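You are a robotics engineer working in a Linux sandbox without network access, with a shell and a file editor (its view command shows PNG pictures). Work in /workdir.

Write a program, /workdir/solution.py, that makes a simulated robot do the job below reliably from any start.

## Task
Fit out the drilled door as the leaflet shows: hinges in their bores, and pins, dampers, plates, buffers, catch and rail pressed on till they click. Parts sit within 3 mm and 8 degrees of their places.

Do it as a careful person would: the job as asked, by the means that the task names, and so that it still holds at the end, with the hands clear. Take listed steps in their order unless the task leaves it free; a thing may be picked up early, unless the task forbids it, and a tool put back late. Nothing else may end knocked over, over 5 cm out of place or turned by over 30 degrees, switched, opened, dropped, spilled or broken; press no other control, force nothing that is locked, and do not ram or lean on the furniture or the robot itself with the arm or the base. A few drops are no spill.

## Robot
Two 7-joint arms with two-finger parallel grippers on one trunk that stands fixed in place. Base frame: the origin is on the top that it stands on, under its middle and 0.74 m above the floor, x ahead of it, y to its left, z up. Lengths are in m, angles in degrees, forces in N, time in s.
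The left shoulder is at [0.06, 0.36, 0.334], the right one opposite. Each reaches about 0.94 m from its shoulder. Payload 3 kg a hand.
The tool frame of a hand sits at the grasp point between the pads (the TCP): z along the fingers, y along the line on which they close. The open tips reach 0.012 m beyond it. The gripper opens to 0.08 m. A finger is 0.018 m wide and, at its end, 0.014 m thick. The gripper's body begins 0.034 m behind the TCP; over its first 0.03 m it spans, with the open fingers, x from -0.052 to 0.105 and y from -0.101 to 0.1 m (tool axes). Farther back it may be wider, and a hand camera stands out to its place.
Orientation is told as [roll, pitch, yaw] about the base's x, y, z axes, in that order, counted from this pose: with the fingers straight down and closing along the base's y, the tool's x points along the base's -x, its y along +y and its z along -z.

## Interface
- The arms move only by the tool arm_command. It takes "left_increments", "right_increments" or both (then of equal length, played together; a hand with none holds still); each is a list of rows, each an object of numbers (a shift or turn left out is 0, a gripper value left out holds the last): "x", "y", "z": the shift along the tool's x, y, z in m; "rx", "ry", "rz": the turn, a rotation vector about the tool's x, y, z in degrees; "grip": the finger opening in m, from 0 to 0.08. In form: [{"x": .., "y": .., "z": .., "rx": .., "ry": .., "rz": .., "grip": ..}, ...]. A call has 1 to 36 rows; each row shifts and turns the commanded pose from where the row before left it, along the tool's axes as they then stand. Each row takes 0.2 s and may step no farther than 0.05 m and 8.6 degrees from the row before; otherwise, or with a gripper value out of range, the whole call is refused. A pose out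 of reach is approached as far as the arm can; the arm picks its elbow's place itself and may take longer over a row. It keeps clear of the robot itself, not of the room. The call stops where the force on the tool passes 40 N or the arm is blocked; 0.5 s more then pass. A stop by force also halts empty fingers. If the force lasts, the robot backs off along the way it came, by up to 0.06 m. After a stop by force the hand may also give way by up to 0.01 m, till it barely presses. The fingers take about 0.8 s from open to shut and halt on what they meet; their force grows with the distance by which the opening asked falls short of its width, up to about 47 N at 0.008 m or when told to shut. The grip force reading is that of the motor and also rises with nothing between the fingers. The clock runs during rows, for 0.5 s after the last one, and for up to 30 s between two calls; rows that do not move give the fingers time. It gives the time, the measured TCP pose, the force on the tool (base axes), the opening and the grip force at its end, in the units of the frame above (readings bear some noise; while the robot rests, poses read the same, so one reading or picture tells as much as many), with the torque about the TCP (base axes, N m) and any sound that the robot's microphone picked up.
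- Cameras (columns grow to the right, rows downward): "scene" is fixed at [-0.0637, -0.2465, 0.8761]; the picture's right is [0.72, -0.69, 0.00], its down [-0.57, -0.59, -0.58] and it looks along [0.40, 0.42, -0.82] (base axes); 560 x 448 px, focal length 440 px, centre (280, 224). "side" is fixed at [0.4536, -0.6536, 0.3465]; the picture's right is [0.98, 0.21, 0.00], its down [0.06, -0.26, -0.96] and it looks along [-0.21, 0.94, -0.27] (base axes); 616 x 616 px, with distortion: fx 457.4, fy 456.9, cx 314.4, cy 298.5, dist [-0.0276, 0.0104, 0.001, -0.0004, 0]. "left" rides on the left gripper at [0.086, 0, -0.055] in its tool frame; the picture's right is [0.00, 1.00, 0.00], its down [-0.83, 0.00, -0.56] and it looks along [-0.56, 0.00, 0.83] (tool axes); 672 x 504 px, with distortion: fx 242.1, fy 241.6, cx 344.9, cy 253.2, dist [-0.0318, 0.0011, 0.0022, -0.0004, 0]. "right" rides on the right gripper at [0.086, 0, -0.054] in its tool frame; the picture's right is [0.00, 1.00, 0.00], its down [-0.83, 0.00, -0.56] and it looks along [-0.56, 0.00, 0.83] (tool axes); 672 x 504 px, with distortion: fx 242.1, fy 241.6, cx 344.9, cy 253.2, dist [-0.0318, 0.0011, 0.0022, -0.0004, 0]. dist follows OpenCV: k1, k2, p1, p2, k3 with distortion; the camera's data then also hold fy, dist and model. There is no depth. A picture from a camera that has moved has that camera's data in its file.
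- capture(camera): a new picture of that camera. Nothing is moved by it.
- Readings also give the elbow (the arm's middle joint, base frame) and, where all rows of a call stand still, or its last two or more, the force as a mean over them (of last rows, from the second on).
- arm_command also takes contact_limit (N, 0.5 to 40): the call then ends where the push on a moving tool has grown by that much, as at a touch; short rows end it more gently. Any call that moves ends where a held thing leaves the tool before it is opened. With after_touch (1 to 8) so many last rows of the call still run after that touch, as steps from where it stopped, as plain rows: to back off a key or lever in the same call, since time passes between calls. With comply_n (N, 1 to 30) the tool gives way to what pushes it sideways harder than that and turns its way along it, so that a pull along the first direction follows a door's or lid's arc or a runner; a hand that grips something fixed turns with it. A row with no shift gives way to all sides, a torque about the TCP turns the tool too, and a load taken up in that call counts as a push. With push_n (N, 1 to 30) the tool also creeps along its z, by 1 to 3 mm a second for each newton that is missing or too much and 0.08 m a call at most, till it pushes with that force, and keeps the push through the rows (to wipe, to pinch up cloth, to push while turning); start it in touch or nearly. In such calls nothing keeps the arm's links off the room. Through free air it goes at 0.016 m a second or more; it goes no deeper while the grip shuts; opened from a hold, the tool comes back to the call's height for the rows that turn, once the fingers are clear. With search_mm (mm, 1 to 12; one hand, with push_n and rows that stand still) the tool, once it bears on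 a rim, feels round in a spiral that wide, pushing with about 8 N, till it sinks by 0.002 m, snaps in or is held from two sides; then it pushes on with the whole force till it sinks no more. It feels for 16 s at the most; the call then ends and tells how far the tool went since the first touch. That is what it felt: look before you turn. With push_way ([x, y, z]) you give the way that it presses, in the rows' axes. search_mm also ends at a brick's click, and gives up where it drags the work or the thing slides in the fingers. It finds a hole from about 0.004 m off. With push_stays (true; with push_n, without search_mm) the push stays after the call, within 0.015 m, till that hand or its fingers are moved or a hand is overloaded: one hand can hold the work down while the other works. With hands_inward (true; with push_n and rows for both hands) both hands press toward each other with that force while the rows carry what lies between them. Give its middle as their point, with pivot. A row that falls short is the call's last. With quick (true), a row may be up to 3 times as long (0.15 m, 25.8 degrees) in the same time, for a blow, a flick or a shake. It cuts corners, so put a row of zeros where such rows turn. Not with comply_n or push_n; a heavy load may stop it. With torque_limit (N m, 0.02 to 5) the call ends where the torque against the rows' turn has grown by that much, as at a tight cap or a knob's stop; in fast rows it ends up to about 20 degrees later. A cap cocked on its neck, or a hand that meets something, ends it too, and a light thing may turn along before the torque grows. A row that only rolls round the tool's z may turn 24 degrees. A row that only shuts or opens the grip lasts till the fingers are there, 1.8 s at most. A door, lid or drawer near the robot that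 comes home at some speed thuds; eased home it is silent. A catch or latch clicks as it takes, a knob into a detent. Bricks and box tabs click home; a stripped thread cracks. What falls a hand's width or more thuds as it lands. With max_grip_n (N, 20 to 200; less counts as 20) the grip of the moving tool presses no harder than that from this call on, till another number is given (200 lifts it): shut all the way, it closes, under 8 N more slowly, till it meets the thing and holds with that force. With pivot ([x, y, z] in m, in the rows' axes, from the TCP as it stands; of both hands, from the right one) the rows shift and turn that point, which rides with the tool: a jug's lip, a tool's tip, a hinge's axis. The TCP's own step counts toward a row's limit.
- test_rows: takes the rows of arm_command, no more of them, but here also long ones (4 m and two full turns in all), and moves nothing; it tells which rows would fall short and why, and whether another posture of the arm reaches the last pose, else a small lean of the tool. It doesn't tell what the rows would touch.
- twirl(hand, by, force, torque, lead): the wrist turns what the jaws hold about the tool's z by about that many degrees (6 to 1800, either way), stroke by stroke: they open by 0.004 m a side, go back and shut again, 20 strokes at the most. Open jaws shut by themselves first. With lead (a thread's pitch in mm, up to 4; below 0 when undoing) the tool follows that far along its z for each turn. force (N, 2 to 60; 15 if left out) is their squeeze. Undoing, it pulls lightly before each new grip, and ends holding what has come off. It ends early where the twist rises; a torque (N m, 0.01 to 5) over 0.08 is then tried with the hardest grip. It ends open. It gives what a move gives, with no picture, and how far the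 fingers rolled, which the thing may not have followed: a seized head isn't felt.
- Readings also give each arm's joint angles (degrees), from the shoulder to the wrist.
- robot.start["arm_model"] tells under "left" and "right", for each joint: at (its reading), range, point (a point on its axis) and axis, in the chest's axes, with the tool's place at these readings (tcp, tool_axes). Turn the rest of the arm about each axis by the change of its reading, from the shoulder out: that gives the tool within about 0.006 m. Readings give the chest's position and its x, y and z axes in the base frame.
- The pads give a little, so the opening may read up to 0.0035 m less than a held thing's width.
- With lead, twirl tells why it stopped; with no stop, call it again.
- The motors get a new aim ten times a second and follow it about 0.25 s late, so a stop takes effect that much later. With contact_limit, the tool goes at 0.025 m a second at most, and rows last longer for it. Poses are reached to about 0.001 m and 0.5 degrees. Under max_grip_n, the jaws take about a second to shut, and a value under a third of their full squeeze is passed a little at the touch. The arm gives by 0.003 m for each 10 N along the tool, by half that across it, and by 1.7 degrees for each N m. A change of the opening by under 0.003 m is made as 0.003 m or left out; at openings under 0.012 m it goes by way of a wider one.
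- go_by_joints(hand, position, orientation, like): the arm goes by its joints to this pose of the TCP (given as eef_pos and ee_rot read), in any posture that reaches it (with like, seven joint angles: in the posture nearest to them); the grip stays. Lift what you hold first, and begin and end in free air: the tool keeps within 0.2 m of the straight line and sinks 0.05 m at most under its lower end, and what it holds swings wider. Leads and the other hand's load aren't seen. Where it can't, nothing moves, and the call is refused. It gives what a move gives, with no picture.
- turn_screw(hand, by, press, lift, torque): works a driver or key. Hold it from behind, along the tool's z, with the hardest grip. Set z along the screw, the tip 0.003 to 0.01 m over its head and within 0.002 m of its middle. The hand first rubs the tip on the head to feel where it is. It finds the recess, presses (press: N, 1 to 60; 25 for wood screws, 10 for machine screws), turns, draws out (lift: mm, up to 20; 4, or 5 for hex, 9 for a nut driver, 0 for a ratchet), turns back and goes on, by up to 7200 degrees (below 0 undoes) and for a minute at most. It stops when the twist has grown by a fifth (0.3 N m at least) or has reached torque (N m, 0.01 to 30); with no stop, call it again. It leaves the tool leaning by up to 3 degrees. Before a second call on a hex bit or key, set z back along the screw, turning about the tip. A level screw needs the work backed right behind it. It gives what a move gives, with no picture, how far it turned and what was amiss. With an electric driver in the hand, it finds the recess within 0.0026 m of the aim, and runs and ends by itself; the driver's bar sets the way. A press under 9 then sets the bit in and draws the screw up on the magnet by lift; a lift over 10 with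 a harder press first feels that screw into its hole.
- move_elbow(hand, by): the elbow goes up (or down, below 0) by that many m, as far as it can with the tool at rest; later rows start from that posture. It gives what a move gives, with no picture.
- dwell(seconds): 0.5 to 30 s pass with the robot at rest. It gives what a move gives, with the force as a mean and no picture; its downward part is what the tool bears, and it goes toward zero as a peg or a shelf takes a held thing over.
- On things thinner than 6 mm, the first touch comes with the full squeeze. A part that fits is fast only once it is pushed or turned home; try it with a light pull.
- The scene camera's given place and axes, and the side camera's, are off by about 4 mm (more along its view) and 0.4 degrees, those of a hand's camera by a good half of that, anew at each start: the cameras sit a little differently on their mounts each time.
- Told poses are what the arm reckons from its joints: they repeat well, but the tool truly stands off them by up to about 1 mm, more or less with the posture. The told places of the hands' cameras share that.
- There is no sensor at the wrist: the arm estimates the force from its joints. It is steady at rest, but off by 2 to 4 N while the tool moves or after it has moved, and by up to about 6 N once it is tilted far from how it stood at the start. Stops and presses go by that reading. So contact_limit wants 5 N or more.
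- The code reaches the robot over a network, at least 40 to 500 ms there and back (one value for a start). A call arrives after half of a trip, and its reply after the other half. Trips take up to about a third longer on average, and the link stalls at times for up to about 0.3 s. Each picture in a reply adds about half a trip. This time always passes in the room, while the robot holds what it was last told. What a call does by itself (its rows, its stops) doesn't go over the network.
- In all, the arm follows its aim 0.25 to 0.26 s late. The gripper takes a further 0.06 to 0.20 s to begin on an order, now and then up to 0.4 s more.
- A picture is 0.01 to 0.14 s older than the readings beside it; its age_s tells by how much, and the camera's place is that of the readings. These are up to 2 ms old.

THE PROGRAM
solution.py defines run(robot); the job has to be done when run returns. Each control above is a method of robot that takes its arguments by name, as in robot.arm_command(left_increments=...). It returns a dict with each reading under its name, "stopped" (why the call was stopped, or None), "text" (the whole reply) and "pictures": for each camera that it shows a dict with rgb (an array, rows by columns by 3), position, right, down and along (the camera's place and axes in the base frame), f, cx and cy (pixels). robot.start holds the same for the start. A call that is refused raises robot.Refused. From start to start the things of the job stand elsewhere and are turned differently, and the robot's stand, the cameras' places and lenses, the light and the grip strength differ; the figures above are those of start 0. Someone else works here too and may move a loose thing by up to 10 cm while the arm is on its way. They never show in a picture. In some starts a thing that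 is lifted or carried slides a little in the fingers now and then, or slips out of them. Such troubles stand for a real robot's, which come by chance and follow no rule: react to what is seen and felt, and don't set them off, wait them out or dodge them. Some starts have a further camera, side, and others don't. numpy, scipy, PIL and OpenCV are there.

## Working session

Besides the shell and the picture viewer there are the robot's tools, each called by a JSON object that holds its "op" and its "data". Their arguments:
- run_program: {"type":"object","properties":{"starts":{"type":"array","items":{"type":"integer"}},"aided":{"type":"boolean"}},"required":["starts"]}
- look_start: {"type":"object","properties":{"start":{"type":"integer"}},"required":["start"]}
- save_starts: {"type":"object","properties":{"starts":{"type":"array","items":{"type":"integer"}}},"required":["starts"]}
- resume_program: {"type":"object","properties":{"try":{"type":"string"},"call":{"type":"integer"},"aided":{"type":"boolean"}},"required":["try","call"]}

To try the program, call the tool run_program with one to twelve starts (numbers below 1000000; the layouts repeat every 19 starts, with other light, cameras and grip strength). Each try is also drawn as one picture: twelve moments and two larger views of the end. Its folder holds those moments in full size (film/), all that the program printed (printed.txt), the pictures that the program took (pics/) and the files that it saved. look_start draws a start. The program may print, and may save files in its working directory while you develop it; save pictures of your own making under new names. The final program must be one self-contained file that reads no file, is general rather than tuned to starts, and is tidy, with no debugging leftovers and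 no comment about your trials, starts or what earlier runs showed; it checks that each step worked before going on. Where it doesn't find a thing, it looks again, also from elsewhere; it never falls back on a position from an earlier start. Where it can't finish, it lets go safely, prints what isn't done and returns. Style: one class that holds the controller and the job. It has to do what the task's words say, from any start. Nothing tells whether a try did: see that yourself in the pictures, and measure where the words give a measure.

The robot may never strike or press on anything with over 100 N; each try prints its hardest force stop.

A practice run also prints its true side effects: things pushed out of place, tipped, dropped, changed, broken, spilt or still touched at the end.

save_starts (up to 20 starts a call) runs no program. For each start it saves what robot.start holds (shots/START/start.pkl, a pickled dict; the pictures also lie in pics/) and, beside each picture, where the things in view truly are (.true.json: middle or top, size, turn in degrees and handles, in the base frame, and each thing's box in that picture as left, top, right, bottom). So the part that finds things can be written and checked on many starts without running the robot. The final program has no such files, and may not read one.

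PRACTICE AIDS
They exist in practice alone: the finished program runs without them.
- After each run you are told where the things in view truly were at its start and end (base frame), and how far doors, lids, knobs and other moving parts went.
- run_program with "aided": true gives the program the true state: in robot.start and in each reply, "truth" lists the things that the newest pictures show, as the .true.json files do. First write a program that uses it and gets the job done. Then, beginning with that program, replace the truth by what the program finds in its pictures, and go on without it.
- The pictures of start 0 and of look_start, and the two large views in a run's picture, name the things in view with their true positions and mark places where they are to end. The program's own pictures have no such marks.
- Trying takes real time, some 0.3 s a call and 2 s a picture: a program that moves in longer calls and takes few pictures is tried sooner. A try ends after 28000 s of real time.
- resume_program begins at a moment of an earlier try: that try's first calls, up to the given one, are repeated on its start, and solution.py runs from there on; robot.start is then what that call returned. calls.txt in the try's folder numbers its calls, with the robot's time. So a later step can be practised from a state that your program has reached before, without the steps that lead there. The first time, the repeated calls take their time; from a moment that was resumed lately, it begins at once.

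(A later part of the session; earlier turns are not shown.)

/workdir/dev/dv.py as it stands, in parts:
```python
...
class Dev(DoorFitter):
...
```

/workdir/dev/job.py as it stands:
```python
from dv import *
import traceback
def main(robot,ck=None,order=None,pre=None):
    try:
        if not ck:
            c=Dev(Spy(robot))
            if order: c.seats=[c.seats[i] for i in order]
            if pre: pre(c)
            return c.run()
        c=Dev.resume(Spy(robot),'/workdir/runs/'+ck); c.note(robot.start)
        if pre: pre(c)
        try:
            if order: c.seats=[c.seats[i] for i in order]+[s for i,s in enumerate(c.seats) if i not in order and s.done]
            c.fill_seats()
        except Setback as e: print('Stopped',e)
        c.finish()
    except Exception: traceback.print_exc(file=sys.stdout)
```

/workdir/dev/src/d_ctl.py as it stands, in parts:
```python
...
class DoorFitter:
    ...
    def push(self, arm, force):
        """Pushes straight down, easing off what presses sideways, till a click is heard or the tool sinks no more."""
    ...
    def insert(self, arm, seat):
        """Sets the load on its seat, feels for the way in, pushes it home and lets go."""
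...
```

{"op": "run_program", "data": {"starts": [169,188,128,38,82,65,110,87,97,94], "aided": true}}

```text
start 169: the program ran to its end; ended at 135 s after 73 calls; force stops 0; side effects: none; picture: runs/039_start169/film.png
truly, at the start (base frame, m): cup hinge middle [0.52, 0.372, 0.035], turned -180.0 degrees; cup hinge middle [0.347, 0.378, 0.044], turned 91.0 degrees; hinge damper middle [0.298, 0.519, 0.011], turned -164.0 degrees; cross plate middle [0.236, 0.34, 0.021], turned -90.0 degrees; hinge damper middle [0.219, 0.501, 0.011], turned -151.0 degrees; cross plate middle [0.147, 0.486, 0.01], turned 32.0 degrees; locking pin middle [0.345, -0.109, 0.015], turned 117.0 degrees; locking pin middle [0.206, -0.178, 0.015], turned 38.0 degrees; locking pin middle [0.131, -0.189, 0.006], turned 32.0 degrees; door buffer middle [0.346, -0.314, 0.007], turned 165.0 degrees; door buffer middle [0.297, -0.318, 0.007], turned 31.0 degrees; catch button middle [0.231, -0.291, 0.011], turned -132.0 degrees; glove rail middle [0.31, -0.22, 0.04], turned 0.0 degrees; door leaflet middle [0.565, 0.095, 0.133], turned -90.0 degrees; drilled door middle [0.29, 0.095, 0.018], turned -90.0 degrees; green kit board middle [0.31, 0.095, 0.013], turned -90.0 degrees
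truly, at the end (base frame, m): cup hinge middle [0.52, 0.372, 0.035], turned -180.0 degrees; cup hinge middle [0.347, 0.378, 0.044], turned 91.0 degrees; hinge damper middle [0.298, 0.519, 0.011], turned -164.0 degrees; cross plate middle [0.236, 0.34, 0.021], turned -90.0 degrees; hinge damper middle [0.219, 0.501, 0.011], turned -151.0 degrees; cross plate middle [0.147, 0.486, 0.01], turned 32.0 degrees; locking pin middle [0.345, -0.109, 0.015], turned 117.0 degrees; locking pin middle [0.206, -0.178, 0.015], turned 38.0 degrees; locking pin middle [0.242, -0.18, 0.015], turned 105.0 degrees; locking pin middle [0.131, -0.189, 0.006], turned 32.0 degrees; door buffer middle [0.346, -0.314, 0.007], turned 165.0 degrees; door buffer middle [0.297, -0.318, 0.007], turned 31.0 degrees; catch button middle [0.231, -0.291, 0.011], turned -132.0 degrees; glove rail middle [0.31, -0.22, 0.04], turned 0.0 degrees; drilled door middle [0.29, 0.095, 0.018], turned -90.0 degrees; green kit board middle [0.31, 0.095, 0.013], turned -90.0 degrees
Traceback (most recent call last):
  File "/workdir/dev/job.py", line 9, in main
    return c.run()
           ~~~~~^^
  File "/workdir/dev/src/d_ctl.py", line 1098, in run
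    self.checkpoint()
    ~~~~~~~~~~~~~~~^^
  File "/workdir/dev/dv.py", line 32, in checkpoint
    with open('ck%04d.pkl'%s.robot.n,'wb') as f: P(f).dump(d)
                                                 ~~~~~~~~~^^^
AttributeError: Can't get local object 'pre.<locals>.<lambda>'

start 188: the program ran to its end; ended at 169 s after 73 calls; force stops 0; side effects: none; picture: runs/039_start188/film.png
truly, at the start (base frame, m): cup hinge middle [0.52, 0.372, 0.035], turned -180.0 degrees; cup hinge middle [0.347, 0.378, 0.044], turned 91.0 degrees; hinge damper middle [0.298, 0.519, 0.011], turned -164.0 degrees; cross plate middle [0.236, 0.34, 0.021], turned -90.0 degrees; hinge damper middle [0.219, 0.501, 0.011], turned -151.0 degrees; cross plate middle [0.147, 0.486, 0.01], turned 32.0 degrees; locking pin middle [0.345, -0.109, 0.015], turned 117.0 degrees; locking pin middle [0.206, -0.178, 0.015], turned 38.0 degrees; locking pin middle [0.242, -0.18, 0.015], turned 105.0 degrees; locking pin middle [0.131, -0.189, 0.006], turned 32.0 degrees; door buffer middle [0.346, -0.314, 0.007], turned 165.0 degrees; door buffer middle [0.297, -0.318, 0.007], turned 31.0 degrees; catch button middle [0.231, -0.291, 0.011], turned -132.0 degrees; glove rail middle [0.31, -0.22, 0.04], turned 0.0 degrees; door leaflet middle [0.565, 0.095, 0.133], turned -90.0 degrees
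truly, at the end (base frame, m): cup hinge middle [0.52, 0.372, 0.035], turned -180.0 degrees; cup hinge middle [0.347, 0.378, 0.044], turned 91.0 degrees; hinge damper middle [0.298, 0.519, 0.011], turned -164.0 degrees; cross plate middle [0.236, 0.34, 0.021], turned -90.0 degrees; hinge damper middle [0.219, 0.501, 0.011], turned -151.0 degrees; cross plate middle [0.147, 0.486, 0.01], turned 32.0 degrees; locking pin middle [0.345, -0.109, 0.015], turned 117.0 degrees; locking pin middle [0.206, -0.178, 0.015], turned 38.0 degrees; locking pin middle [0.242, -0.18, 0.015], turned 105.0 degrees; locking pin middle [0.131, -0.189, 0.006], turned 32.0 degrees; door buffer middle [0.346, -0.314, 0.007], turned 165.0 degrees; door buffer middle [0.297, -0.318, 0.007], turned 31.0 degrees; catch button middle [0.231, -0.291, 0.011], turned -132.0 degrees; glove rail middle [0.31, -0.22, 0.04], turned 0.0 degrees
Traceback (most recent call last):
  File "/workdir/dev/job.py", line 9, in main
    return c.run()
           ~~~~~^^
  File "/workdir/dev/src/d_ctl.py", line 1098, in run
    self.checkpoint()
    ~~~~~~~~~~~~~~~^^
  File "/workdir/dev/dv.py", line 32, in checkpoint
    with open('ck%04d.pkl'%s.robot.n,'wb') as f: P(f).dump(d)
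                                                 ~~~~~~~~~^^^
AttributeError: Can't get local object 'pre.<locals>.<lambda>'

start 128: the program ran to its end; ended at 154 s after 69 calls; force stops 0; side effects: none; picture: runs/039_start128/film.png
truly, at the start (base frame, m): cup hinge middle [0.298, 0.512, 0.016], turned 60.0 degrees; cup hinge middle [0.34, 0.35, 0.044], turned -116.0 degrees; hinge damper middle [0.287, 0.423, 0.02], turned 66.0 degrees; cross plate middle [0.236, 0.34, 0.021], turned -90.0 degrees; hinge damper middle [0.274, 0.487, 0.016], turned -157.0 degrees; cross plate middle [0.461, 0.378, 0.021], turned -87.0 degrees; locking pin middle [0.273, -0.174, 0.015], turned -9.0 degrees; locking pin middle [0.302, -0.174, 0.015], turned 150.0 degrees; locking pin middle [0.24, -0.184, 0.015], turned 126.0 degrees; locking pin middle [0.33, -0.17, 0.015], turned 93.0 degrees; door buffer middle [0.443, -0.118, 0.016], turned -154.0 degrees; door buffer middle [0.343, -0.262, 0.016], turned -171.0 degrees; catch button middle [0.2, -0.281, 0.02], turned 34.0 degrees; glove rail middle [0.31, -0.22, 0.04], turned 0.0 degrees; door leaflet middle [0.573, 0.072, 0.133], turned -88.0 degrees; green kit board middle [0.31, 0.095, 0.013], turned -90.0 degrees
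truly, at the end (base frame, m): cup hinge middle [0.298, 0.512, 0.016], turned 60.0 degrees; cup hinge middle [0.34, 0.35, 0.044], turned -116.0 degrees; hinge damper middle [0.287, 0.423, 0.02], turned 66.0 degrees; cross plate middle [0.236, 0.34, 0.021], turned -90.0 degrees; hinge damper middle [0.274, 0.487, 0.016], turned -157.0 degrees; cross plate middle [0.461, 0.378, 0.021], turned -87.0 degrees; locking pin middle [0.273, -0.174, 0.015], turned -9.0 degrees; locking pin middle [0.302, -0.174, 0.015], turned 150.0 degrees; locking pin middle [0.24, -0.184, 0.015], turned 126.0 degrees; locking pin middle [0.33, -0.17, 0.015], turned 93.0 degrees; door buffer middle [0.443, -0.118, 0.016], turned -154.0 degrees; door buffer middle [0.343, -0.262, 0.016], turned -171.0 degrees; catch button middle [0.2, -0.281, 0.02], turned 34.0 degrees; glove rail middle [0.31, -0.22, 0.04], turned 0.0 degrees; drilled door middle [0.29, 0.095, 0.018], turned -90.0 degrees; green kit board middle [0.31, 0.095, 0.013], turned -90.0 degrees
Traceback (most recent call last):
  File "/workdir/dev/job.py", line 9, in main
    return c.run()
           ~~~~~^^
  File "/workdir/dev/src/d_ctl.py", line 1098, in run
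    self.checkpoint()
    ~~~~~~~~~~~~~~~^^
  File "/workdir/dev/dv.py", line 32, in checkpoint
    with open('ck%04d.pkl'%s.robot.n,'wb') as f: P(f).dump(d)
                                                 ~~~~~~~~~^^^
AttributeError: Can't get local object 'pre.<locals>.<lambda>'

start 38: the program ran to its end; ended at 139 s after 70 calls; force stops 0; side effects: none; picture: runs/039_start38/film.png
truly, at the start (base frame, m): cup hinge middle [0.205, 0.635, 0.016], turned 27.0 degrees; cup hinge middle [0.325, 0.445, 0.044], turned -90.0 degrees; hinge damper middle [0.451, 0.583, 0.018], turned -39.0 degrees; cross plate middle [0.236, 0.44, 0.021], turned -90.0 degrees; hinge damper middle [0.433, 0.322, 0.02], turned 163.0 degrees; cross plate middle [0.13, 0.549, 0.01], turned 106.0 degrees; locking pin middle [0.231, -0.09, 0.015], turned 60.0 degrees; locking pin middle [0.34, -0.014, 0.015], turned 76.0 degrees; locking pin middle [0.287, -0.045, 0.024], turned -90.0 degrees; locking pin middle [0.295, -0.093, 0.015], turned 136.0 degrees; door buffer middle [0.307, -0.149, 0.016], turned 79.0 degrees; door buffer middle [0.492, -0.085, 0.007], turned -121.0 degrees; catch button middle [0.271, -0.171, 0.02], turned -100.0 degrees; glove rail middle [0.31, -0.12, 0.04], turned 0.0 degrees; door leaflet middle [0.565, 0.195, 0.133], turned -90.0 degrees; drilled door middle [0.29, 0.195, 0.018], turned -90.0 degrees
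truly, at the end (base frame, m): cup hinge middle [0.205, 0.635, 0.016], turned 27.0 degrees; cup hinge middle [0.325, 0.445, 0.044], turned -90.0 degrees; hinge damper middle [0.451, 0.583, 0.018], turned -39.0 degrees; cross plate middle [0.236, 0.44, 0.021], turned -90.0 degrees; hinge damper middle [0.433, 0.322, 0.02], turned 163.0 degrees; cross plate middle [0.13, 0.549, 0.01], turned 106.0 degrees; locking pin middle [0.231, -0.09, 0.015], turned 60.0 degrees; locking pin middle [0.34, -0.014, 0.015], turned 76.0 degrees; locking pin middle [0.287, -0.045, 0.024], turned -90.0 degrees; locking pin middle [0.295, -0.093, 0.015], turned 136.0 degrees; door buffer middle [0.307, -0.149, 0.016], turned 79.0 degrees; door buffer middle [0.492, -0.085, 0.007], turned -121.0 degrees; catch button middle [0.271, -0.171, 0.02], turned -100.0 degrees; glove rail middle [0.31, -0.12, 0.04], turned 0.0 degrees; door leaflet middle [0.565, 0.195, 0.133], turned -90.0 degrees
Traceback (most recent call last):
  File "/workdir/dev/job.py", line 9, in main
    return c.run()
           ~~~~~^^
  File "/workdir/dev/src/d_ctl.py", line 1098, in run
    self.checkpoint()
    ~~~~~~~~~~~~~~~^^
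  File "/workdir/dev/dv.py", line 32, in checkpoint
    with open('ck%04d.pkl'%s.robot.n,'wb') as f: P(f).dump(d)
                                                 ~~~~~~~~~^^^
AttributeError: Can't get local object 'pre.<locals>.<lambda>'

start 82: the program ran to its end; ended at 158 s after 73 calls; force stops 0; side effects: none; picture: runs/039_start82/film.png
truly, at the start (base frame, m): cup hinge middle [0.405, 0.538, 0.016], turned -14.0 degrees; cup hinge middle [0.325, 0.345, 0.044], turned -90.0 degrees; hinge damper middle [0.513, 0.381, 0.011], turned 145.0 degrees; cross plate middle [0.236, 0.34, 0.021], turned -90.0 degrees; hinge damper middle [0.27, 0.403, 0.02], turned 114.0 degrees; cross plate middle [0.226, 0.488, 0.017], turned -75.0 degrees; locking pin middle [0.328, -0.173, 0.015], turned 74.0 degrees; locking pin middle [0.176, -0.188, 0.015], turned -169.0 degrees; locking pin middle [0.287, -0.145, 0.024], turned -90.0 degrees; locking pin middle [0.238, -0.186, 0.015], turned 52.0 degrees; door buffer middle [0.525, -0.14, 0.007], turned 159.0 degrees; door buffer middle [0.431, 0.03, 0.016], turned 43.0 degrees; catch button middle [0.188, -0.253, 0.02], turned 134.0 degrees; glove rail middle [0.31, -0.22, 0.04], turned 0.0 degrees; door leaflet middle [0.587, 0.126, 0.133], turned -90.0 degrees; drilled door middle [0.29, 0.095, 0.018], turned -90.0 degrees
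truly, at the end (base frame, m): cup hinge middle [0.405, 0.538, 0.016], turned -14.0 degrees; cup hinge middle [0.325, 0.345, 0.044], turned -90.0 degrees; hinge damper middle [0.513, 0.381, 0.011], turned 145.0 degrees; cross plate middle [0.236, 0.34, 0.021], turned -90.0 degrees; hinge damper middle [0.27, 0.403, 0.02], turned 114.0 degrees; cross plate middle [0.226, 0.488, 0.017], turned -75.0 degrees; locking pin middle [0.328, -0.173, 0.015], turned 74.0 degrees; locking pin middle [0.176, -0.188, 0.015], turned -169.0 degrees; locking pin middle [0.287, -0.145, 0.024], turned -90.0 degrees; locking pin middle [0.238, -0.186, 0.015], turned 52.0 degrees; door buffer middle [0.525, -0.14, 0.007], turned 159.0 degrees; door buffer middle [0.431, 0.03, 0.016], turned 43.0 degrees; catch button middle [0.188, -0.253, 0.02], turned 134.0 degrees; glove rail middle [0.31, -0.22, 0.04], turned 0.0 degrees; green kit board middle [0.31, 0.095, 0.013], turned -90.0 degrees; drilled door middle [0.29, 0.095, 0.018], turned -90.0 degrees
Traceback (most recent call last):
  File "/workdir/dev/job.py", line 9, in main
    return c.run()
           ~~~~~^^
  File "/workdir/dev/src/d_ctl.py", line 1098, in run
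    self.checkpoint()
    ~~~~~~~~~~~~~~~^^
  File "/workdir/dev/dv.py", line 32, in checkpoint
    with open('ck%04d.pkl'%s.robot.n,'wb') as f: P(f).dump(d)
                                                 ~~~~~~~~~^^^
AttributeError: Can't get local object 'pre.<locals>.<lambda>'

start 65: the program ran to its end; ended at 165 s after 70 calls; force stops 0; side effects: none; picture: runs/039_start65/film.png
truly, at the start (base frame, m): cup hinge middle [0.383, 0.437, 0.044], turned 33.0 degrees; cup hinge middle [0.325, 0.345, 0.044], turned -90.0 degrees; hinge damper middle [0.434, 0.265, 0.02], turned -25.0 degrees; cross plate middle [0.236, 0.34, 0.021], turned -90.0 degrees; hinge damper middle [0.258, 0.534, 0.011], turned 84.0 degrees; cross plate middle [0.21, 0.454, 0.021], turned -123.0 degrees; locking pin middle [0.164, -0.19, 0.015], turned 173.0 degrees; locking pin middle [0.348, -0.187, 0.015], turned -72.0 degrees; locking pin middle [0.234, -0.181, 0.015], turned 34.0 degrees; locking pin middle [0.325, -0.117, 0.015], turned -174.0 degrees; door buffer middle [0.432, -0.007, 0.016], turned -20.0 degrees; door buffer middle [0.275, -0.277, 0.016], turned -159.0 degrees; catch button middle [0.351, -0.307, 0.011], turned 56.0 degrees; glove rail middle [0.31, -0.22, 0.04], turned 0.0 degrees; door leaflet middle [0.587, 0.091, 0.133], turned -90.0 degrees
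truly, at the end (base frame, m): cup hinge middle [0.383, 0.437, 0.044], turned 33.0 degrees; cup hinge middle [0.325, 0.345, 0.044], turned -90.0 degrees; hinge damper middle [0.434, 0.265, 0.02], turned -25.0 degrees; cross plate middle [0.236, 0.34, 0.021], turned -90.0 degrees; hinge damper middle [0.258, 0.534, 0.011], turned 84.0 degrees; cross plate middle [0.21, 0.454, 0.021], turned -123.0 degrees; locking pin middle [0.164, -0.19, 0.015], turned 173.0 degrees; locking pin middle [0.348, -0.187, 0.015], turned -72.0 degrees; locking pin middle [0.234, -0.181, 0.015], turned 34.0 degrees; locking pin middle [0.325, -0.117, 0.015], turned -174.0 degrees; door buffer middle [0.432, -0.007, 0.016], turned -20.0 degrees; door buffer middle [0.275, -0.277, 0.016], turned -159.0 degrees; catch button middle [0.351, -0.307, 0.011], turned 56.0 degrees; glove rail middle [0.31, -0.22, 0.04], turned 0.0 degrees
Traceback (most recent call last):
  File "/workdir/dev/job.py", line 9, in main
    return c.run()
           ~~~~~^^
  File "/workdir/dev/src/d_ctl.py", line 1098, in run
    self.checkpoint()
    ~~~~~~~~~~~~~~~^^
  File "/workdir/dev/dv.py", line 32, in checkpoint
    with open('ck%04d.pkl'%s.robot.n,'wb') as f: P(f).dump(d)
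                                                 ~~~~~~~~~^^^
AttributeError: Can't get local object 'pre.<locals>.<lambda>'

start 110: the program ran to its end; ended at 144 s after 71 calls; force stops 0; side effects: none; picture: runs/039_start110/film.png
truly, at the start (base frame, m): cup hinge middle [0.385, 0.535, 0.035], turned -35.0 degrees; cup hinge middle [0.325, 0.345, 0.044], turned -90.0 degrees; hinge damper middle [0.149, 0.449, 0.018], turned -48.0 degrees; cross plate middle [0.222, 0.383, 0.021], turned 121.0 degrees; hinge damper middle [0.505, 0.361, 0.011], turned 107.0 degrees; cross plate middle [0.245, 0.476, 0.021], turned -137.0 degrees; locking pin middle [0.224, -0.172, 0.015], turned 127.0 degrees; locking pin middle [0.292, -0.174, 0.015], turned 170.0 degrees; locking pin middle [0.287, -0.145, 0.024], turned -90.0 degrees; locking pin middle [0.343, -0.19, 0.015], turned 101.0 degrees; door buffer middle [0.508, -0.152, 0.007], turned 42.0 degrees; door buffer middle [0.425, -0.042, 0.016], turned 124.0 degrees; catch button middle [0.261, -0.278, 0.02], turned -55.0 degrees; glove rail middle [0.31, -0.22, 0.04], turned 0.0 degrees; door leaflet middle [0.583, 0.097, 0.133], turned -90.0 degrees; green kit board middle [0.31, 0.095, 0.013], turned -90.0 degrees
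truly, at the end (base frame, m): cup hinge middle [0.385, 0.535, 0.035], turned -35.0 degrees; cup hinge middle [0.325, 0.345, 0.044], turned -90.0 degrees; hinge damper middle [0.149, 0.449, 0.018], turned -48.0 degrees; cross plate middle [0.222, 0.383, 0.021], turned 121.0 degrees; hinge damper middle [0.505, 0.361, 0.011], turned 107.0 degrees; cross plate middle [0.245, 0.476, 0.021], turned -137.0 degrees; locking pin middle [0.224, -0.172, 0.015], turned 127.0 degrees; locking pin middle [0.292, -0.174, 0.015], turned 170.0 degrees; locking pin middle [0.287, -0.145, 0.024], turned -90.0 degrees; locking pin middle [0.343, -0.19, 0.015], turned 101.0 degrees; door buffer middle [0.508, -0.152, 0.007], turned 42.0 degrees; door buffer middle [0.425, -0.042, 0.016], turned 124.0 degrees; catch button middle [0.261, -0.278, 0.02], turned -55.0 degrees; glove rail middle [0.31, -0.22, 0.04], turned 0.0 degrees; drilled door middle [0.29, 0.095, 0.018], turned -90.0 degrees; green kit board middle [0.31, 0.095, 0.013], turned -90.0 degrees
Traceback (most recent call last):
  File "/workdir/dev/job.py", line 9, in main
    return c.run()
           ~~~~~^^
  File "/workdir/dev/src/d_ctl.py", line 1098, in run
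    self.checkpoint()
    ~~~~~~~~~~~~~~~^^
  File "/workdir/dev/dv.py", line 32, in checkpoint
    with open('ck%04d.pkl'%s.robot.n,'wb') as f: P(f).dump(d)
                                                 ~~~~~~~~~^^^
AttributeError: Can't get local object 'pre.<locals>.<lambda>'

start 87: the program ran to its end; ended at 143 s after 70 calls; force stops 0; side effects: none; picture: runs/039_start87/film.png
truly, at the start (base frame, m): cup hinge middle [0.39, 0.564, 0.044], turned -12.0 degrees; cup hinge middle [0.325, 0.445, 0.044], turned -90.0 degrees; hinge damper middle [0.325, 0.598, 0.011], turned 173.0 degrees; cross plate middle [0.222, 0.482, 0.021], turned 107.0 degrees; hinge damper middle [0.127, 0.534, 0.011], turned -100.0 degrees; cross plate middle [0.229, 0.573, 0.021], turned 50.0 degrees; locking pin middle [0.195, -0.045, 0.024], turned -90.0 degrees; locking pin middle [0.164, -0.088, 0.015], turned 64.0 degrees; locking pin middle [0.287, -0.045, 0.024], turned -90.0 degrees; locking pin middle [0.271, -0.088, 0.015], turned 65.0 degrees; door buffer middle [0.271, -0.165, 0.016], turned 172.0 degrees; door buffer middle [0.449, -0.075, 0.016], turned 85.0 degrees; catch button middle [0.156, -0.178, 0.02], turned -30.0 degrees; glove rail middle [0.31, -0.12, 0.04], turned 0.0 degrees; door leaflet middle [0.565, 0.195, 0.133], turned -90.0 degrees; green kit board middle [0.31, 0.195, 0.013], turned -90.0 degrees
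truly, at the end (base frame, m): cup hinge middle [0.39, 0.564, 0.044], turned -12.0 degrees; cup hinge middle [0.325, 0.445, 0.044], turned -90.0 degrees; hinge damper middle [0.325, 0.598, 0.011], turned 173.0 degrees; cross plate middle [0.222, 0.482, 0.021], turned 107.0 degrees; hinge damper middle [0.127, 0.534, 0.011], turned -100.0 degrees; cross plate middle [0.229, 0.573, 0.021], turned 50.0 degrees; locking pin middle [0.195, -0.045, 0.024], turned -90.0 degrees; locking pin middle [0.164, -0.088, 0.015], turned 64.0 degrees; locking pin middle [0.287, -0.045, 0.024], turned -90.0 degrees; locking pin middle [0.271, -0.088, 0.015], turned 65.0 degrees; door buffer middle [0.271, -0.165, 0.016], turned 172.0 degrees; door buffer middle [0.449, -0.075, 0.016], turned 85.0 degrees; catch button middle [0.156, -0.178, 0.02], turned -30.0 degrees; glove rail middle [0.31, -0.12, 0.04], turned 0.0 degrees; door leaflet middle [0.565, 0.195, 0.133], turned -90.0 degrees; green kit board middle [0.31, 0.195, 0.013], turned -90.0 degrees
Traceback (most recent call last):
  File "/workdir/dev/job.py", line 9, in main
    return c.run()
           ~~~~~^^
  File "/workdir/dev/src/d_ctl.py", line 1098, in run
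    self.checkpoint()
    ~~~~~~~~~~~~~~~^^
  File "/workdir/dev/dv.py", line 32, in checkpoint
    with open('ck%04d.pkl'%s.robot.n,'wb') as f: P(f).dump(d)
                                                 ~~~~~~~~~^^^
AttributeError: Can't get local object 'pre.<locals>.<lambda>'

start 97: the program ran to its end; ended at 164 s after 78 calls; force stops 0; side effects: none; picture: runs/039_start97/film.png
truly, at the start (base frame, m): cup hinge middle [0.484, 0.429, 0.035], turned 140.0 degrees; cup hinge middle [0.358, 0.231, 0.044], turned 98.0 degrees; hinge damper middle [0.346, 0.449, 0.011], turned 136.0 degrees; cross plate middle [0.242, 0.279, 0.021], turned 21.0 degrees; hinge damper middle [0.359, 0.365, 0.02], turned -141.0 degrees; cross plate middle [0.46, 0.281, 0.021], turned 61.0 degrees; locking pin middle [0.315, -0.28, 0.015], turned -91.0 degrees; locking pin middle [0.331, -0.215, 0.015], turned -92.0 degrees; locking pin middle [0.206, -0.287, 0.015], turned 167.0 degrees; locking pin middle [0.275, -0.292, 0.015], turned -118.0 degrees; door buffer middle [0.438, -0.047, 0.016], turned -105.0 degrees; door buffer middle [0.421, -0.286, 0.016], turned 166.0 degrees; catch button middle [0.332, -0.397, 0.011], turned 89.0 degrees; glove rail middle [0.31, -0.32, 0.04], turned 0.0 degrees; door leaflet middle [0.571, -0.014, 0.133], turned -90.0 degrees; green kit board middle [0.31, -0.005, 0.013], turned -90.0 degrees
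truly, at the end (base frame, m): cup hinge middle [0.484, 0.429, 0.035], turned 140.0 degrees; cup hinge middle [0.358, 0.231, 0.044], turned 98.0 degrees; hinge damper middle [0.346, 0.449, 0.011], turned 136.0 degrees; cross plate middle [0.242, 0.279, 0.021], turned 21.0 degrees; hinge damper middle [0.359, 0.365, 0.02], turned -141.0 degrees; cross plate middle [0.46, 0.281, 0.021], turned 61.0 degrees; locking pin middle [0.315, -0.28, 0.015], turned -91.0 degrees; locking pin middle [0.331, -0.215, 0.015], turned -92.0 degrees; locking pin middle [0.206, -0.287, 0.015], turned 167.0 degrees; locking pin middle [0.275, -0.292, 0.015], turned -118.0 degrees; door buffer middle [0.438, -0.047, 0.016], turned -105.0 degrees; door buffer middle [0.421, -0.286, 0.016], turned 166.0 degrees; catch button middle [0.332, -0.397, 0.011], turned 89.0 degrees; glove rail middle [0.31, -0.32, 0.04], turned 0.0 degrees; green kit board middle [0.31, -0.005, 0.013], turned -90.0 degrees; drilled door middle [0.29, -0.005, 0.018], turned -90.0 degrees
Traceback (most recent call last):
  File "/workdir/dev/job.py", line 9, in main
    return c.run()
           ~~~~~^^
  File "/workdir/dev/src/d_ctl.py", line 1098, in run
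    self.checkpoint()
    ~~~~~~~~~~~~~~~^^
  File "/workdir/dev/dv.py", line 32, in checkpoint
    with open('ck%04d.pkl'%s.robot.n,'wb') as f: P(f).dump(d)
                                                 ~~~~~~~~~^^^
AttributeError: Can't get local object 'pre.<locals>.<lambda>'

start 94: the program ran to its end; ended at 146 s after 76 calls; force stops 0; side effects: none; picture: runs/039_start94/film.png
truly, at the start (base frame, m): cup hinge middle [0.511, 0.43, 0.035], turned 27.0 degrees; cup hinge middle [0.336, 0.374, 0.044], turned 82.0 degrees; hinge damper middle [0.311, 0.487, 0.016], turned -170.0 degrees; cross plate middle [0.236, 0.34, 0.021], turned -90.0 degrees; hinge damper middle [0.349, 0.537, 0.011], turned 80.0 degrees; cross plate middle [0.209, 0.432, 0.021], turned -52.0 degrees; locking pin middle [0.187, -0.175, 0.015], turned -164.0 degrees; locking pin middle [0.226, -0.182, 0.015], turned 164.0 degrees; locking pin middle [0.259, -0.191, 0.015], turned -140.0 degrees; locking pin middle [0.336, -0.17, 0.015], turned 118.0 degrees; door buffer middle [0.281, -0.286, 0.016], turned -31.0 degrees; door buffer middle [0.329, -0.296, 0.007], turned -86.0 degrees; catch button middle [0.429, -0.239, 0.02], turned -27.0 degrees; glove rail middle [0.31, -0.22, 0.04], turned 0.0 degrees; door leaflet middle [0.577, 0.104, 0.133], turned -89.0 degrees; drilled door middle [0.29, 0.095, 0.018], turned -90.0 degrees
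truly, at the end (base frame, m): cup hinge middle [0.511, 0.43, 0.035], turned 27.0 degrees; cup hinge middle [0.336, 0.374, 0.044], turned 82.0 degrees; hinge damper middle [0.311, 0.487, 0.016], turned -170.0 degrees; cross plate middle [0.236, 0.34, 0.021], turned -90.0 degrees; hinge damper middle [0.349, 0.537, 0.011], turned 80.0 degrees; cross plate middle [0.209, 0.432, 0.021], turned -52.0 degrees; locking pin middle [0.187, -0.175, 0.015], turned -164.0 degrees; locking pin middle [0.226, -0.182, 0.015], turned 164.0 degrees; locking pin middle [0.259, -0.191, 0.015], turned -140.0 degrees; locking pin middle [0.336, -0.17, 0.015], turned 118.0 degrees; door buffer middle [0.281, -0.286, 0.016], turned -31.0 degrees; door buffer middle [0.329, -0.296, 0.007], turned -86.0 degrees; catch button middle [0.429, -0.239, 0.02], turned -27.0 degrees; glove rail middle [0.31, -0.22, 0.04], turned 0.0 degrees; drilled door middle [0.29, 0.095, 0.018], turned -90.0 degrees; green kit board middle [0.31, 0.095, 0.013], turned -90.0 degrees
Traceback (most recent call last):
  File "/workdir/dev/job.py", line 9, in main
    return c.run()
           ~~~~~^^
  File "/workdir/dev/src/d_ctl.py", line 1098, in run
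    self.checkpoint()
    ~~~~~~~~~~~~~~~^^
  File "/workdir/dev/dv.py", line 32, in checkpoint
    with open('ck%04d.pkl'%s.robot.n,'wb') as f: P(f).dump(d)
                                                 ~~~~~~~~~^^^
AttributeError: Can't get local object 'pre.<locals>.<lambda>'
```

```bash
cd /workdir; rm -rf runs/039_*/v*.pkl; cat > solution.py <<'E'
import sys; sys.path.insert(0,'/workdir/dev')
from job import *
Dev.push=lambda s,arm,force: DoorFitter.push(s,arm,min(force,11) if arm.load else force)
def run(robot): main(robot,order=[0,2,3,10,11,12,13])
E
python3 -c "
import solution; from dv import *
print(Dev.push)"
```

```text
<function <lambda> at 0x7f05cce94a40>
```

{"op": "run_program", "data": {"starts": [169,188,128,38,82,65,110,87], "aided": true}}

```text
start 169: the program ran to its end; ended at 978 s after 586 calls; force stops 0; side effects: none; picture: runs/040_start169/film.png
truly, at the start (base frame, m): cup hinge middle [0.52, 0.372, 0.035], turned -180.0 degrees; cup hinge middle [0.347, 0.378, 0.044], turned 91.0 degrees; hinge damper middle [0.298, 0.519, 0.011], turned -164.0 degrees; cross plate middle [0.236, 0.34, 0.021], turned -90.0 degrees; hinge damper middle [0.219, 0.501, 0.011], turned -151.0 degrees; cross plate middle [0.147, 0.486, 0.01], turned 32.0 degrees; locking pin middle [0.345, -0.109, 0.015], turned 117.0 degrees; locking pin middle [0.206, -0.178, 0.015], turned 38.0 degrees; locking pin middle [0.131, -0.189, 0.006], turned 32.0 degrees; door buffer middle [0.346, -0.314, 0.007], turned 165.0 degrees; door buffer middle [0.297, -0.318, 0.007], turned 31.0 degrees; catch button middle [0.231, -0.291, 0.011], turned -132.0 degrees; glove rail middle [0.31, -0.22, 0.04], turned 0.0 degrees; door leaflet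 middle [0.565, 0.095, 0.133], turned -90.0 degrees; drilled door middle [0.29, 0.095, 0.018], turned -90.0 degrees; green kit board middle [0.31, 0.095, 0.013], turned -90.0 degrees
truly, at the end (base frame, m): cup hinge middle [0.52, 0.372, 0.035], turned -180.0 degrees; cup hinge middle [0.379, 0.201, 0.05], turned -90.0 degrees; hinge damper middle [0.298, 0.519, 0.011], turned -164.0 degrees; cross plate middle [0.237, 0.34, 0.021], turned -90.0 degrees; hinge damper middle [0.219, 0.501, 0.011], turned -151.0 degrees; cross plate middle [0.147, 0.486, 0.01], turned 32.0 degrees; locking pin middle [0.205, -0.177, 0.015], turned 124.0 degrees; locking pin middle [0.241, -0.18, 0.015], turned -166.0 degrees; locking pin middle [0.372, 0.177, 0.028], turned -148.0 degrees; catch button middle [0.203, 0.096, 0.026], turned -132.0 degrees; glove rail middle [0.266, 0.096, 0.042], turned -90.0 degrees; chopstick middle [0.176, -0.67, 0.002], turned -90.0 degrees; chopstick middle [0.16, -0.67, 0.002], turned -90.0 degrees; spoon middle [0.12, -0.669, 0.003], turned -90.0 degrees
truly, parts that move: brown pizza box right front ear turns from 90 (shut) to 0 (open) degrees: -0 at the start, -0 to -0 on the way, -0 at the end
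The door is fitted out.

start 188: the program ran to its end; ended at 1359 s after 632 calls; force stops 2, the hardest at 40 N; side effects: none; picture: runs/040_start188/film.png
truly, at the start (base frame, m): cup hinge middle [0.52, 0.372, 0.035], turned -180.0 degrees; cup hinge middle [0.347, 0.378, 0.044], turned 91.0 degrees; hinge damper middle [0.298, 0.519, 0.011], turned -164.0 degrees; cross plate middle [0.236, 0.34, 0.021], turned -90.0 degrees; hinge damper middle [0.219, 0.501, 0.011], turned -151.0 degrees; cross plate middle [0.147, 0.486, 0.01], turned 32.0 degrees; locking pin middle [0.345, -0.109, 0.015], turned 117.0 degrees; locking pin middle [0.206, -0.178, 0.015], turned 38.0 degrees; locking pin middle [0.242, -0.18, 0.015], turned 105.0 degrees; locking pin middle [0.131, -0.189, 0.006], turned 32.0 degrees; door buffer middle [0.346, -0.314, 0.007], turned 165.0 degrees; door buffer middle [0.297, -0.318, 0.007], turned 31.0 degrees; catch button middle [0.231, -0.291, 0.011], turned -132.0 degrees; glove rail middle [0.31, -0.22, 0.04], turned 0.0 degrees; door leaflet middle [0.565, 0.095, 0.133], turned -90.0 degrees
truly, at the end (base frame, m): cup hinge middle [0.52, 0.372, 0.035], turned -180.0 degrees; cup hinge middle [0.379, 0.201, 0.05], turned -90.0 degrees; hinge damper middle [0.298, 0.519, 0.011], turned -164.0 degrees; cross plate middle [0.237, 0.34, 0.021], turned -90.0 degrees; hinge damper middle [0.219, 0.501, 0.011], turned -151.0 degrees; cross plate middle [0.147, 0.486, 0.01], turned 32.0 degrees; locking pin middle [0.373, 0.177, 0.028], turned 108.0 degrees; locking pin middle [0.241, -0.18, 0.015], turned -166.0 degrees; locking pin middle [0.131, -0.189, 0.006], turned 32.0 degrees; door buffer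 middle [0.201, 0.251, 0.028], turned 130.0 degrees; door buffer middle [0.201, -0.059, 0.028], turned 123.0 degrees; catch button middle [0.203, 0.096, 0.026], turned -134.0 degrees; glove rail middle [0.266, 0.096, 0.042], turned -90.0 degrees; chopstick middle [0.176, -0.67, 0.002], turned -90.0 degrees; chopstick middle [0.16, -0.67, 0.002], turned -90.0 degrees; spoon middle [0.12, -0.669, 0.003], turned -90.0 degrees
Trying again: the right hand is stopped on its way
The door is fitted out.

start 128: the program ran to its end; ended at 1035 s after 555 calls; force stops 1, the hardest at 40 N; side effects: none; picture: runs/040_start128/film.png
truly, at the start (base frame, m): cup hinge middle [0.298, 0.512, 0.016], turned 60.0 degrees; cup hinge middle [0.34, 0.35, 0.044], turned -116.0 degrees; hinge damper middle [0.287, 0.423, 0.02], turned 66.0 degrees; cross plate middle [0.236, 0.34, 0.021], turned -90.0 degrees; hinge damper middle [0.274, 0.487, 0.016], turned -157.0 degrees; cross plate middle [0.461, 0.378, 0.021], turned -87.0 degrees; locking pin middle [0.273, -0.174, 0.015], turned -9.0 degrees; locking pin middle [0.302, -0.174, 0.015], turned 150.0 degrees; locking pin middle [0.24, -0.184, 0.015], turned 126.0 degrees; locking pin middle [0.33, -0.17, 0.015], turned 93.0 degrees; door buffer middle [0.443, -0.118, 0.016], turned -154.0 degrees; door buffer middle [0.343, -0.262, 0.016], turned -171.0 degrees; catch button middle [0.2, -0.281, 0.02], turned 34.0 degrees; glove rail middle [0.31, -0.22, 0.04], turned 0.0 degrees; door leaflet middle [0.573, 0.072, 0.133], turned -88.0 degrees; green kit board middle [0.31, 0.095, 0.013], turned -90.0 degrees
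truly, at the end (base frame, m): cup hinge middle [0.298, 0.512, 0.016], turned 60.0 degrees; cup hinge middle [0.378, 0.201, 0.05], turned -89.0 degrees; hinge damper middle [0.287, 0.423, 0.02], turned 66.0 degrees; cross plate middle [0.237, 0.34, 0.021], turned -90.0 degrees; hinge damper middle [0.274, 0.488, 0.016], turned -157.0 degrees; cross plate middle [0.462, 0.378, 0.021], turned -87.0 degrees; locking pin middle [0.373, 0.176, 0.028], turned 86.0 degrees; locking pin middle [0.303, -0.172, 0.015], turned 101.0 degrees; locking pin middle [0.373, 0.224, 0.028], turned -63.0 degrees; locking pin middle [0.33, -0.17, 0.015], turned 93.0 degrees; door buffer middle [0.201, -0.06, 0.028], turned -109.0 degrees; door buffer middle [0.201, 0.25, 0.028], turned 145.0 degrees; catch button middle [0.203, 0.095, 0.026], turned -86.0 degrees; glove rail middle [0.266, 0.095, 0.042], turned -90.0 degrees; chopstick middle [0.176, -0.67, 0.002], turned -90.0 degrees; chopstick middle [0.16, -0.67, 0.002], turned -90.0 degrees
The door is fitted out.

start 38: the program ran to its end; ended at 1020 s after 586 calls; force stops 0; side effects: none; picture: runs/040_start38/film.png
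truly, at the start (base frame, m): cup hinge middle [0.205, 0.635, 0.016], turned 27.0 degrees; cup hinge middle [0.325, 0.445, 0.044], turned -90.0 degrees; hinge damper middle [0.451, 0.583, 0.018], turned -39.0 degrees; cross plate middle [0.236, 0.44, 0.021], turned -90.0 degrees; hinge damper middle [0.433, 0.322, 0.02], turned 163.0 degrees; cross plate middle [0.13, 0.549, 0.01], turned 106.0 degrees; locking pin middle [0.231, -0.09, 0.015], turned 60.0 degrees; locking pin middle [0.34, -0.014, 0.015], turned 76.0 degrees; locking pin middle [0.287, -0.045, 0.024], turned -90.0 degrees; locking pin middle [0.295, -0.093, 0.015], turned 136.0 degrees; door buffer middle [0.307, -0.149, 0.016], turned 79.0 degrees; door buffer middle [0.492, -0.085, 0.007], turned -121.0 degrees; catch button middle [0.271, -0.171, 0.02], turned -100.0 degrees; glove rail middle [0.31, -0.12, 0.04], turned 0.0 degrees; door leaflet middle [0.565, 0.195, 0.133], turned -90.0 degrees; drilled door middle [0.29, 0.195, 0.018], turned -90.0 degrees
truly, at the end (base frame, m): cup hinge middle [0.205, 0.635, 0.016], turned 27.0 degrees; cup hinge middle [0.378, 0.301, 0.05], turned -90.0 degrees; hinge damper middle [0.451, 0.583, 0.017], turned -39.0 degrees; cross plate middle [0.236, 0.44, 0.021], turned -90.0 degrees; hinge damper middle [0.433, 0.322, 0.02], turned 163.0 degrees; cross plate middle [0.13, 0.549, 0.01], turned 106.0 degrees; locking pin middle [0.372, 0.325, 0.028], turned -133.0 degrees; locking pin middle [0.34, -0.013, 0.015], turned 76.0 degrees; locking pin middle [0.287, -0.045, 0.024], turned -90.0 degrees; locking pin middle [0.372, 0.277, 0.028], turned 69.0 degrees; door buffer middle [0.2, 0.351, 0.028], turned 117.0 degrees; door buffer middle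 [0.2, 0.041, 0.028], turned -155.0 degrees; catch button middle [0.202, 0.196, 0.026], turned 139.0 degrees; glove rail middle [0.265, 0.196, 0.042], turned -90.0 degrees; chopstick middle [0.176, -0.57, 0.002], turned -90.0 degrees; chopstick middle [0.16, -0.57, 0.002], turned -90.0 degrees
Trying again: the buffer has slipped away
Trying again: the hand does not get where it should
The door is fitted out.

start 82: the program ran to its end; ended at 1324 s after 637 calls; force stops 0; side effects: none; picture: runs/040_start82/film.png
truly, at the start (base frame, m): cup hinge middle [0.405, 0.538, 0.016], turned -14.0 degrees; cup hinge middle [0.325, 0.345, 0.044], turned -90.0 degrees; hinge damper middle [0.513, 0.381, 0.011], turned 145.0 degrees; cross plate middle [0.236, 0.34, 0.021], turned -90.0 degrees; hinge damper middle [0.27, 0.403, 0.02], turned 114.0 degrees; cross plate middle [0.226, 0.488, 0.017], turned -75.0 degrees; locking pin middle [0.328, -0.173, 0.015], turned 74.0 degrees; locking pin middle [0.176, -0.188, 0.015], turned -169.0 degrees; locking pin middle [0.287, -0.145, 0.024], turned -90.0 degrees; locking pin middle [0.238, -0.186, 0.015], turned 52.0 degrees; door buffer middle [0.525, -0.14, 0.007], turned 159.0 degrees; door buffer middle [0.431, 0.03, 0.016], turned 43.0 degrees; catch button middle [0.188, -0.253, 0.02], turned 134.0 degrees; glove rail middle [0.31, -0.22, 0.04], turned 0.0 degrees; door leaflet middle [0.587, 0.126, 0.133], turned -90.0 degrees; drilled door middle [0.29, 0.095, 0.018], turned -90.0 degrees
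truly, at the end (base frame, m): cup hinge middle [0.405, 0.538, 0.016], turned -14.0 degrees; cup hinge middle [0.379, 0.2, 0.05], turned -90.0 degrees; hinge damper middle [0.513, 0.381, 0.011], turned 145.0 degrees; cross plate middle [0.237, 0.34, 0.021], turned -90.0 degrees; hinge damper middle [0.27, 0.403, 0.02], turned 114.0 degrees; cross plate middle [0.226, 0.488, 0.017], turned -75.0 degrees; locking pin middle [0.33, -0.173, 0.015], turned -15.0 degrees; locking pin middle [0.429, 0.021, 0.015], turned 37.0 degrees; locking pin middle [0.373, 0.176, 0.028], turned -16.0 degrees; locking pin middle [0.373, 0.224, 0.028], turned -86.0 degrees; door buffer middle [0.201, 0.25, 0.028], turned 114.0 degrees; door buffer middle [0.201, -0.06, 0.028], turned 164.0 degrees; catch button middle [0.203, 0.095, 0.026], turned -1.0 degrees; glove rail middle [0.266, 0.095, 0.042], turned -90.0 degrees; chopstick middle [0.176, -0.67, 0.002], turned -90.0 degrees; chopstick middle [0.16, -0.67, 0.002], turned -90.0 degrees
Trying again: the pin has slipped away
Trying again: the pin has slipped away
Trying again: the fingers do not close on the pin
Trying again: no free way for the left arm
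Trying again: no free way for the left arm
Trying again: that is no buffer
Trying again: no buffer within reach
The door is fitted out.

start 65: the program ran to its end; ended at 1295 s after 585 calls; force stops 1, the hardest at 41 N; side effects: none; picture: runs/040_start65/film.png
truly, at the start (base frame, m): cup hinge middle [0.383, 0.437, 0.044], turned 33.0 degrees; cup hinge middle [0.325, 0.345, 0.044], turned -90.0 degrees; hinge damper middle [0.434, 0.265, 0.02], turned -25.0 degrees; cross plate middle [0.236, 0.34, 0.021], turned -90.0 degrees; hinge damper middle [0.258, 0.534, 0.011], turned 84.0 degrees; cross plate middle [0.21, 0.454, 0.021], turned -123.0 degrees; locking pin middle [0.164, -0.19, 0.015], turned 173.0 degrees; locking pin middle [0.348, -0.187, 0.015], turned -72.0 degrees; locking pin middle [0.234, -0.181, 0.015], turned 34.0 degrees; locking pin middle [0.325, -0.117, 0.015], turned -174.0 degrees; door buffer middle [0.432, -0.007, 0.016], turned -20.0 degrees; door buffer middle [0.275, -0.277, 0.016], turned -159.0 degrees; catch button middle [0.351, -0.307, 0.011], turned 56.0 degrees; glove rail middle [0.31, -0.22, 0.04], turned 0.0 degrees; door leaflet middle [0.587, 0.091, 0.133], turned -90.0 degrees
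truly, at the end (base frame, m): cup hinge middle [0.379, 0.202, 0.05], turned -89.0 degrees; cup hinge middle [0.325, 0.345, 0.044], turned -90.0 degrees; hinge damper middle [0.435, 0.265, 0.02], turned -25.0 degrees; cross plate middle [0.237, 0.34, 0.021], turned -90.0 degrees; hinge damper middle [0.258, 0.534, 0.011], turned 84.0 degrees; cross plate middle [0.211, 0.455, 0.021], turned -123.0 degrees; locking pin middle [0.164, -0.189, 0.015], turned 84.0 degrees; locking pin middle [0.373, 0.226, 0.028], turned -70.0 degrees; locking pin middle [0.234, -0.179, 0.015], turned 123.0 degrees; locking pin middle [0.373, 0.178, 0.028], turned 102.0 degrees; door buffer middle [0.202, 0.252, 0.028], turned 56.0 degrees; door buffer middle [0.201, -0.058, 0.028], turned -179.0 degrees; catch button middle [0.204, 0.097, 0.026], turned -110.0 degrees; glove rail middle [0.267, 0.097, 0.042], turned -90.0 degrees; chopstick middle [0.176, -0.67, 0.002], turned -90.0 degrees; chopstick middle [0.16, -0.67, 0.002], turned -90.0 degrees
Trying again: the pin does not click
Trying again: the hand does not get where it should
The door is fitted out.

start 110: the program ran to its end; ended at 1013 s after 583 calls; force stops 1, the hardest at 40 N; side effects: none; picture: runs/040_start110/film.png
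truly, at the start (base frame, m): cup hinge middle [0.385, 0.535, 0.035], turned -35.0 degrees; cup hinge middle [0.325, 0.345, 0.044], turned -90.0 degrees; hinge damper middle [0.149, 0.449, 0.018], turned -48.0 degrees; cross plate middle [0.222, 0.383, 0.021], turned 121.0 degrees; hinge damper middle [0.505, 0.361, 0.011], turned 107.0 degrees; cross plate middle [0.245, 0.476, 0.021], turned -137.0 degrees; locking pin middle [0.224, -0.172, 0.015], turned 127.0 degrees; locking pin middle [0.292, -0.174, 0.015], turned 170.0 degrees; locking pin middle [0.287, -0.145, 0.024], turned -90.0 degrees; locking pin middle [0.343, -0.19, 0.015], turned 101.0 degrees; door buffer middle [0.508, -0.152, 0.007], turned 42.0 degrees; door buffer middle [0.425, -0.042, 0.016], turned 124.0 degrees; catch button middle [0.261, -0.278, 0.02], turned -55.0 degrees; glove rail middle [0.31, -0.22, 0.04], turned 0.0 degrees; door leaflet middle [0.583, 0.097, 0.133], turned -90.0 degrees; green kit board middle [0.31, 0.095, 0.013], turned -90.0 degrees
truly, at the end (base frame, m): cup hinge middle [0.385, 0.535, 0.035], turned -35.0 degrees; cup hinge middle [0.378, 0.201, 0.05], turned -90.0 degrees; hinge damper middle [0.149, 0.449, 0.018], turned -48.0 degrees; cross plate middle [0.222, 0.383, 0.021], turned 121.0 degrees; hinge damper middle [0.505, 0.361, 0.011], turned 107.0 degrees; cross plate middle [0.245, 0.476, 0.021], turned -137.0 degrees; locking pin middle [0.292, -0.173, 0.015], turned 170.0 degrees; locking pin middle [0.287, -0.145, 0.024], turned -90.0 degrees; locking pin middle [0.372, 0.176, 0.028], turned 84.0 degrees; door buffer middle [0.201, -0.06, 0.028], turned -34.0 degrees; door buffer middle [0.201, 0.25, 0.028], turned 83.0 degrees; catch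 button middle [0.203, 0.095, 0.026], turned 171.0 degrees; glove rail middle [0.266, 0.095, 0.042], turned -90.0 degrees; chopstick middle [0.176, -0.67, 0.002], turned -90.0 degrees; chopstick middle [0.16, -0.67, 0.002], turned -90.0 degrees; spoon middle [0.12, -0.669, 0.003], turned -90.0 degrees
Trying again: no free way for the left arm
The door is fitted out.

start 87: the program ran to its end; ended at 3304 s after 1355 calls; force stops 2, the hardest at 40 N; side effects: none; picture: runs/040_start87/film.png
truly, at the start (base frame, m): cup hinge middle [0.39, 0.564, 0.044], turned -12.0 degrees; cup hinge middle [0.325, 0.445, 0.044], turned -90.0 degrees; hinge damper middle [0.325, 0.598, 0.011], turned 173.0 degrees; cross plate middle [0.222, 0.482, 0.021], turned 107.0 degrees; hinge damper middle [0.127, 0.534, 0.011], turned -100.0 degrees; cross plate middle [0.229, 0.573, 0.021], turned 50.0 degrees; locking pin middle [0.195, -0.045, 0.024], turned -90.0 degrees; locking pin middle [0.164, -0.088, 0.015], turned 64.0 degrees; locking pin middle [0.287, -0.045, 0.024], turned -90.0 degrees; locking pin middle [0.271, -0.088, 0.015], turned 65.0 degrees; door buffer middle [0.271, -0.165, 0.016], turned 172.0 degrees; door buffer middle [0.449, -0.075, 0.016], turned 85.0 degrees; catch button middle [0.156, -0.178, 0.02], turned -30.0 degrees; glove rail middle [0.31, -0.12, 0.04], turned 0.0 degrees; door leaflet middle [0.565, 0.195, 0.133], turned -90.0 degrees; green kit board middle [0.31, 0.195, 0.013], turned -90.0 degrees
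truly, at the end (base frame, m): cup hinge middle [0.39, 0.564, 0.044], turned -12.0 degrees; cup hinge middle [0.377, 0.302, 0.05], turned -90.0 degrees; hinge damper middle [0.325, 0.598, 0.011], turned 173.0 degrees; cross plate middle [0.222, 0.482, 0.021], turned 107.0 degrees; hinge damper middle [0.127, 0.534, 0.011], turned -100.0 degrees; cross plate middle [0.229, 0.573, 0.021], turned 50.0 degrees; locking pin middle [0.372, 0.325, 0.028], turned -64.0 degrees; locking pin middle [0.165, -0.088, 0.015], turned 23.0 degrees; locking pin middle [0.372, 0.277, 0.028], turned 104.0 degrees; locking pin middle [0.272, -0.088, 0.015], turned 24.0 degrees; door buffer middle [0.2, 0.041, 0.028], turned -127.0 degrees; door buffer middle [0.2, 0.351, 0.028], turned 159.0 degrees; catch button middle [0.202, 0.196, 0.026], turned -136.0 degrees; glove rail middle [0.206, 0.187, 0.033], turned -86.0 degrees; chopstick middle [0.176, -0.57, 0.002], turned -90.0 degrees; chopstick middle [0.16, -0.57, 0.002], turned -90.0 degrees
Trying again: the buffer has slipped away
Trying again: the rail has slipped away
Trying again: no rail within reach
Trying again: the rail is not where it was
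Trying again: the rail is not where it was
Trying again: no rail within reach
Trying again: no rail within reach
Trying again: no rail within reach
Trying again: no rail within reach
Trying again: no rail within reach
Trying again: no place to look from
Trying again: no place to look from
Trying again: no place to look from
Trying again: no place to look from
Trying again: no rail within reach
Trying again: no rail within reach
Trying again: no rail within reach
Trying again: no rail within reach
Trying again: no rail within reach
Trying again: no rail within reach
Trying again: no rail within reach
Trying again: the hinge has been moved
Trying again: the hinge is not where it was
Trying again: no rail within reach
Trying again: no rail within reach
Trying again: no rail within reach
Trying again: no rail within reach
Trying again: no rail within reach
Trying again: no rail within reach
Trying again: the hinge is not where it was
Stopped: the rail cannot be brought home
Not fitted: rail
```

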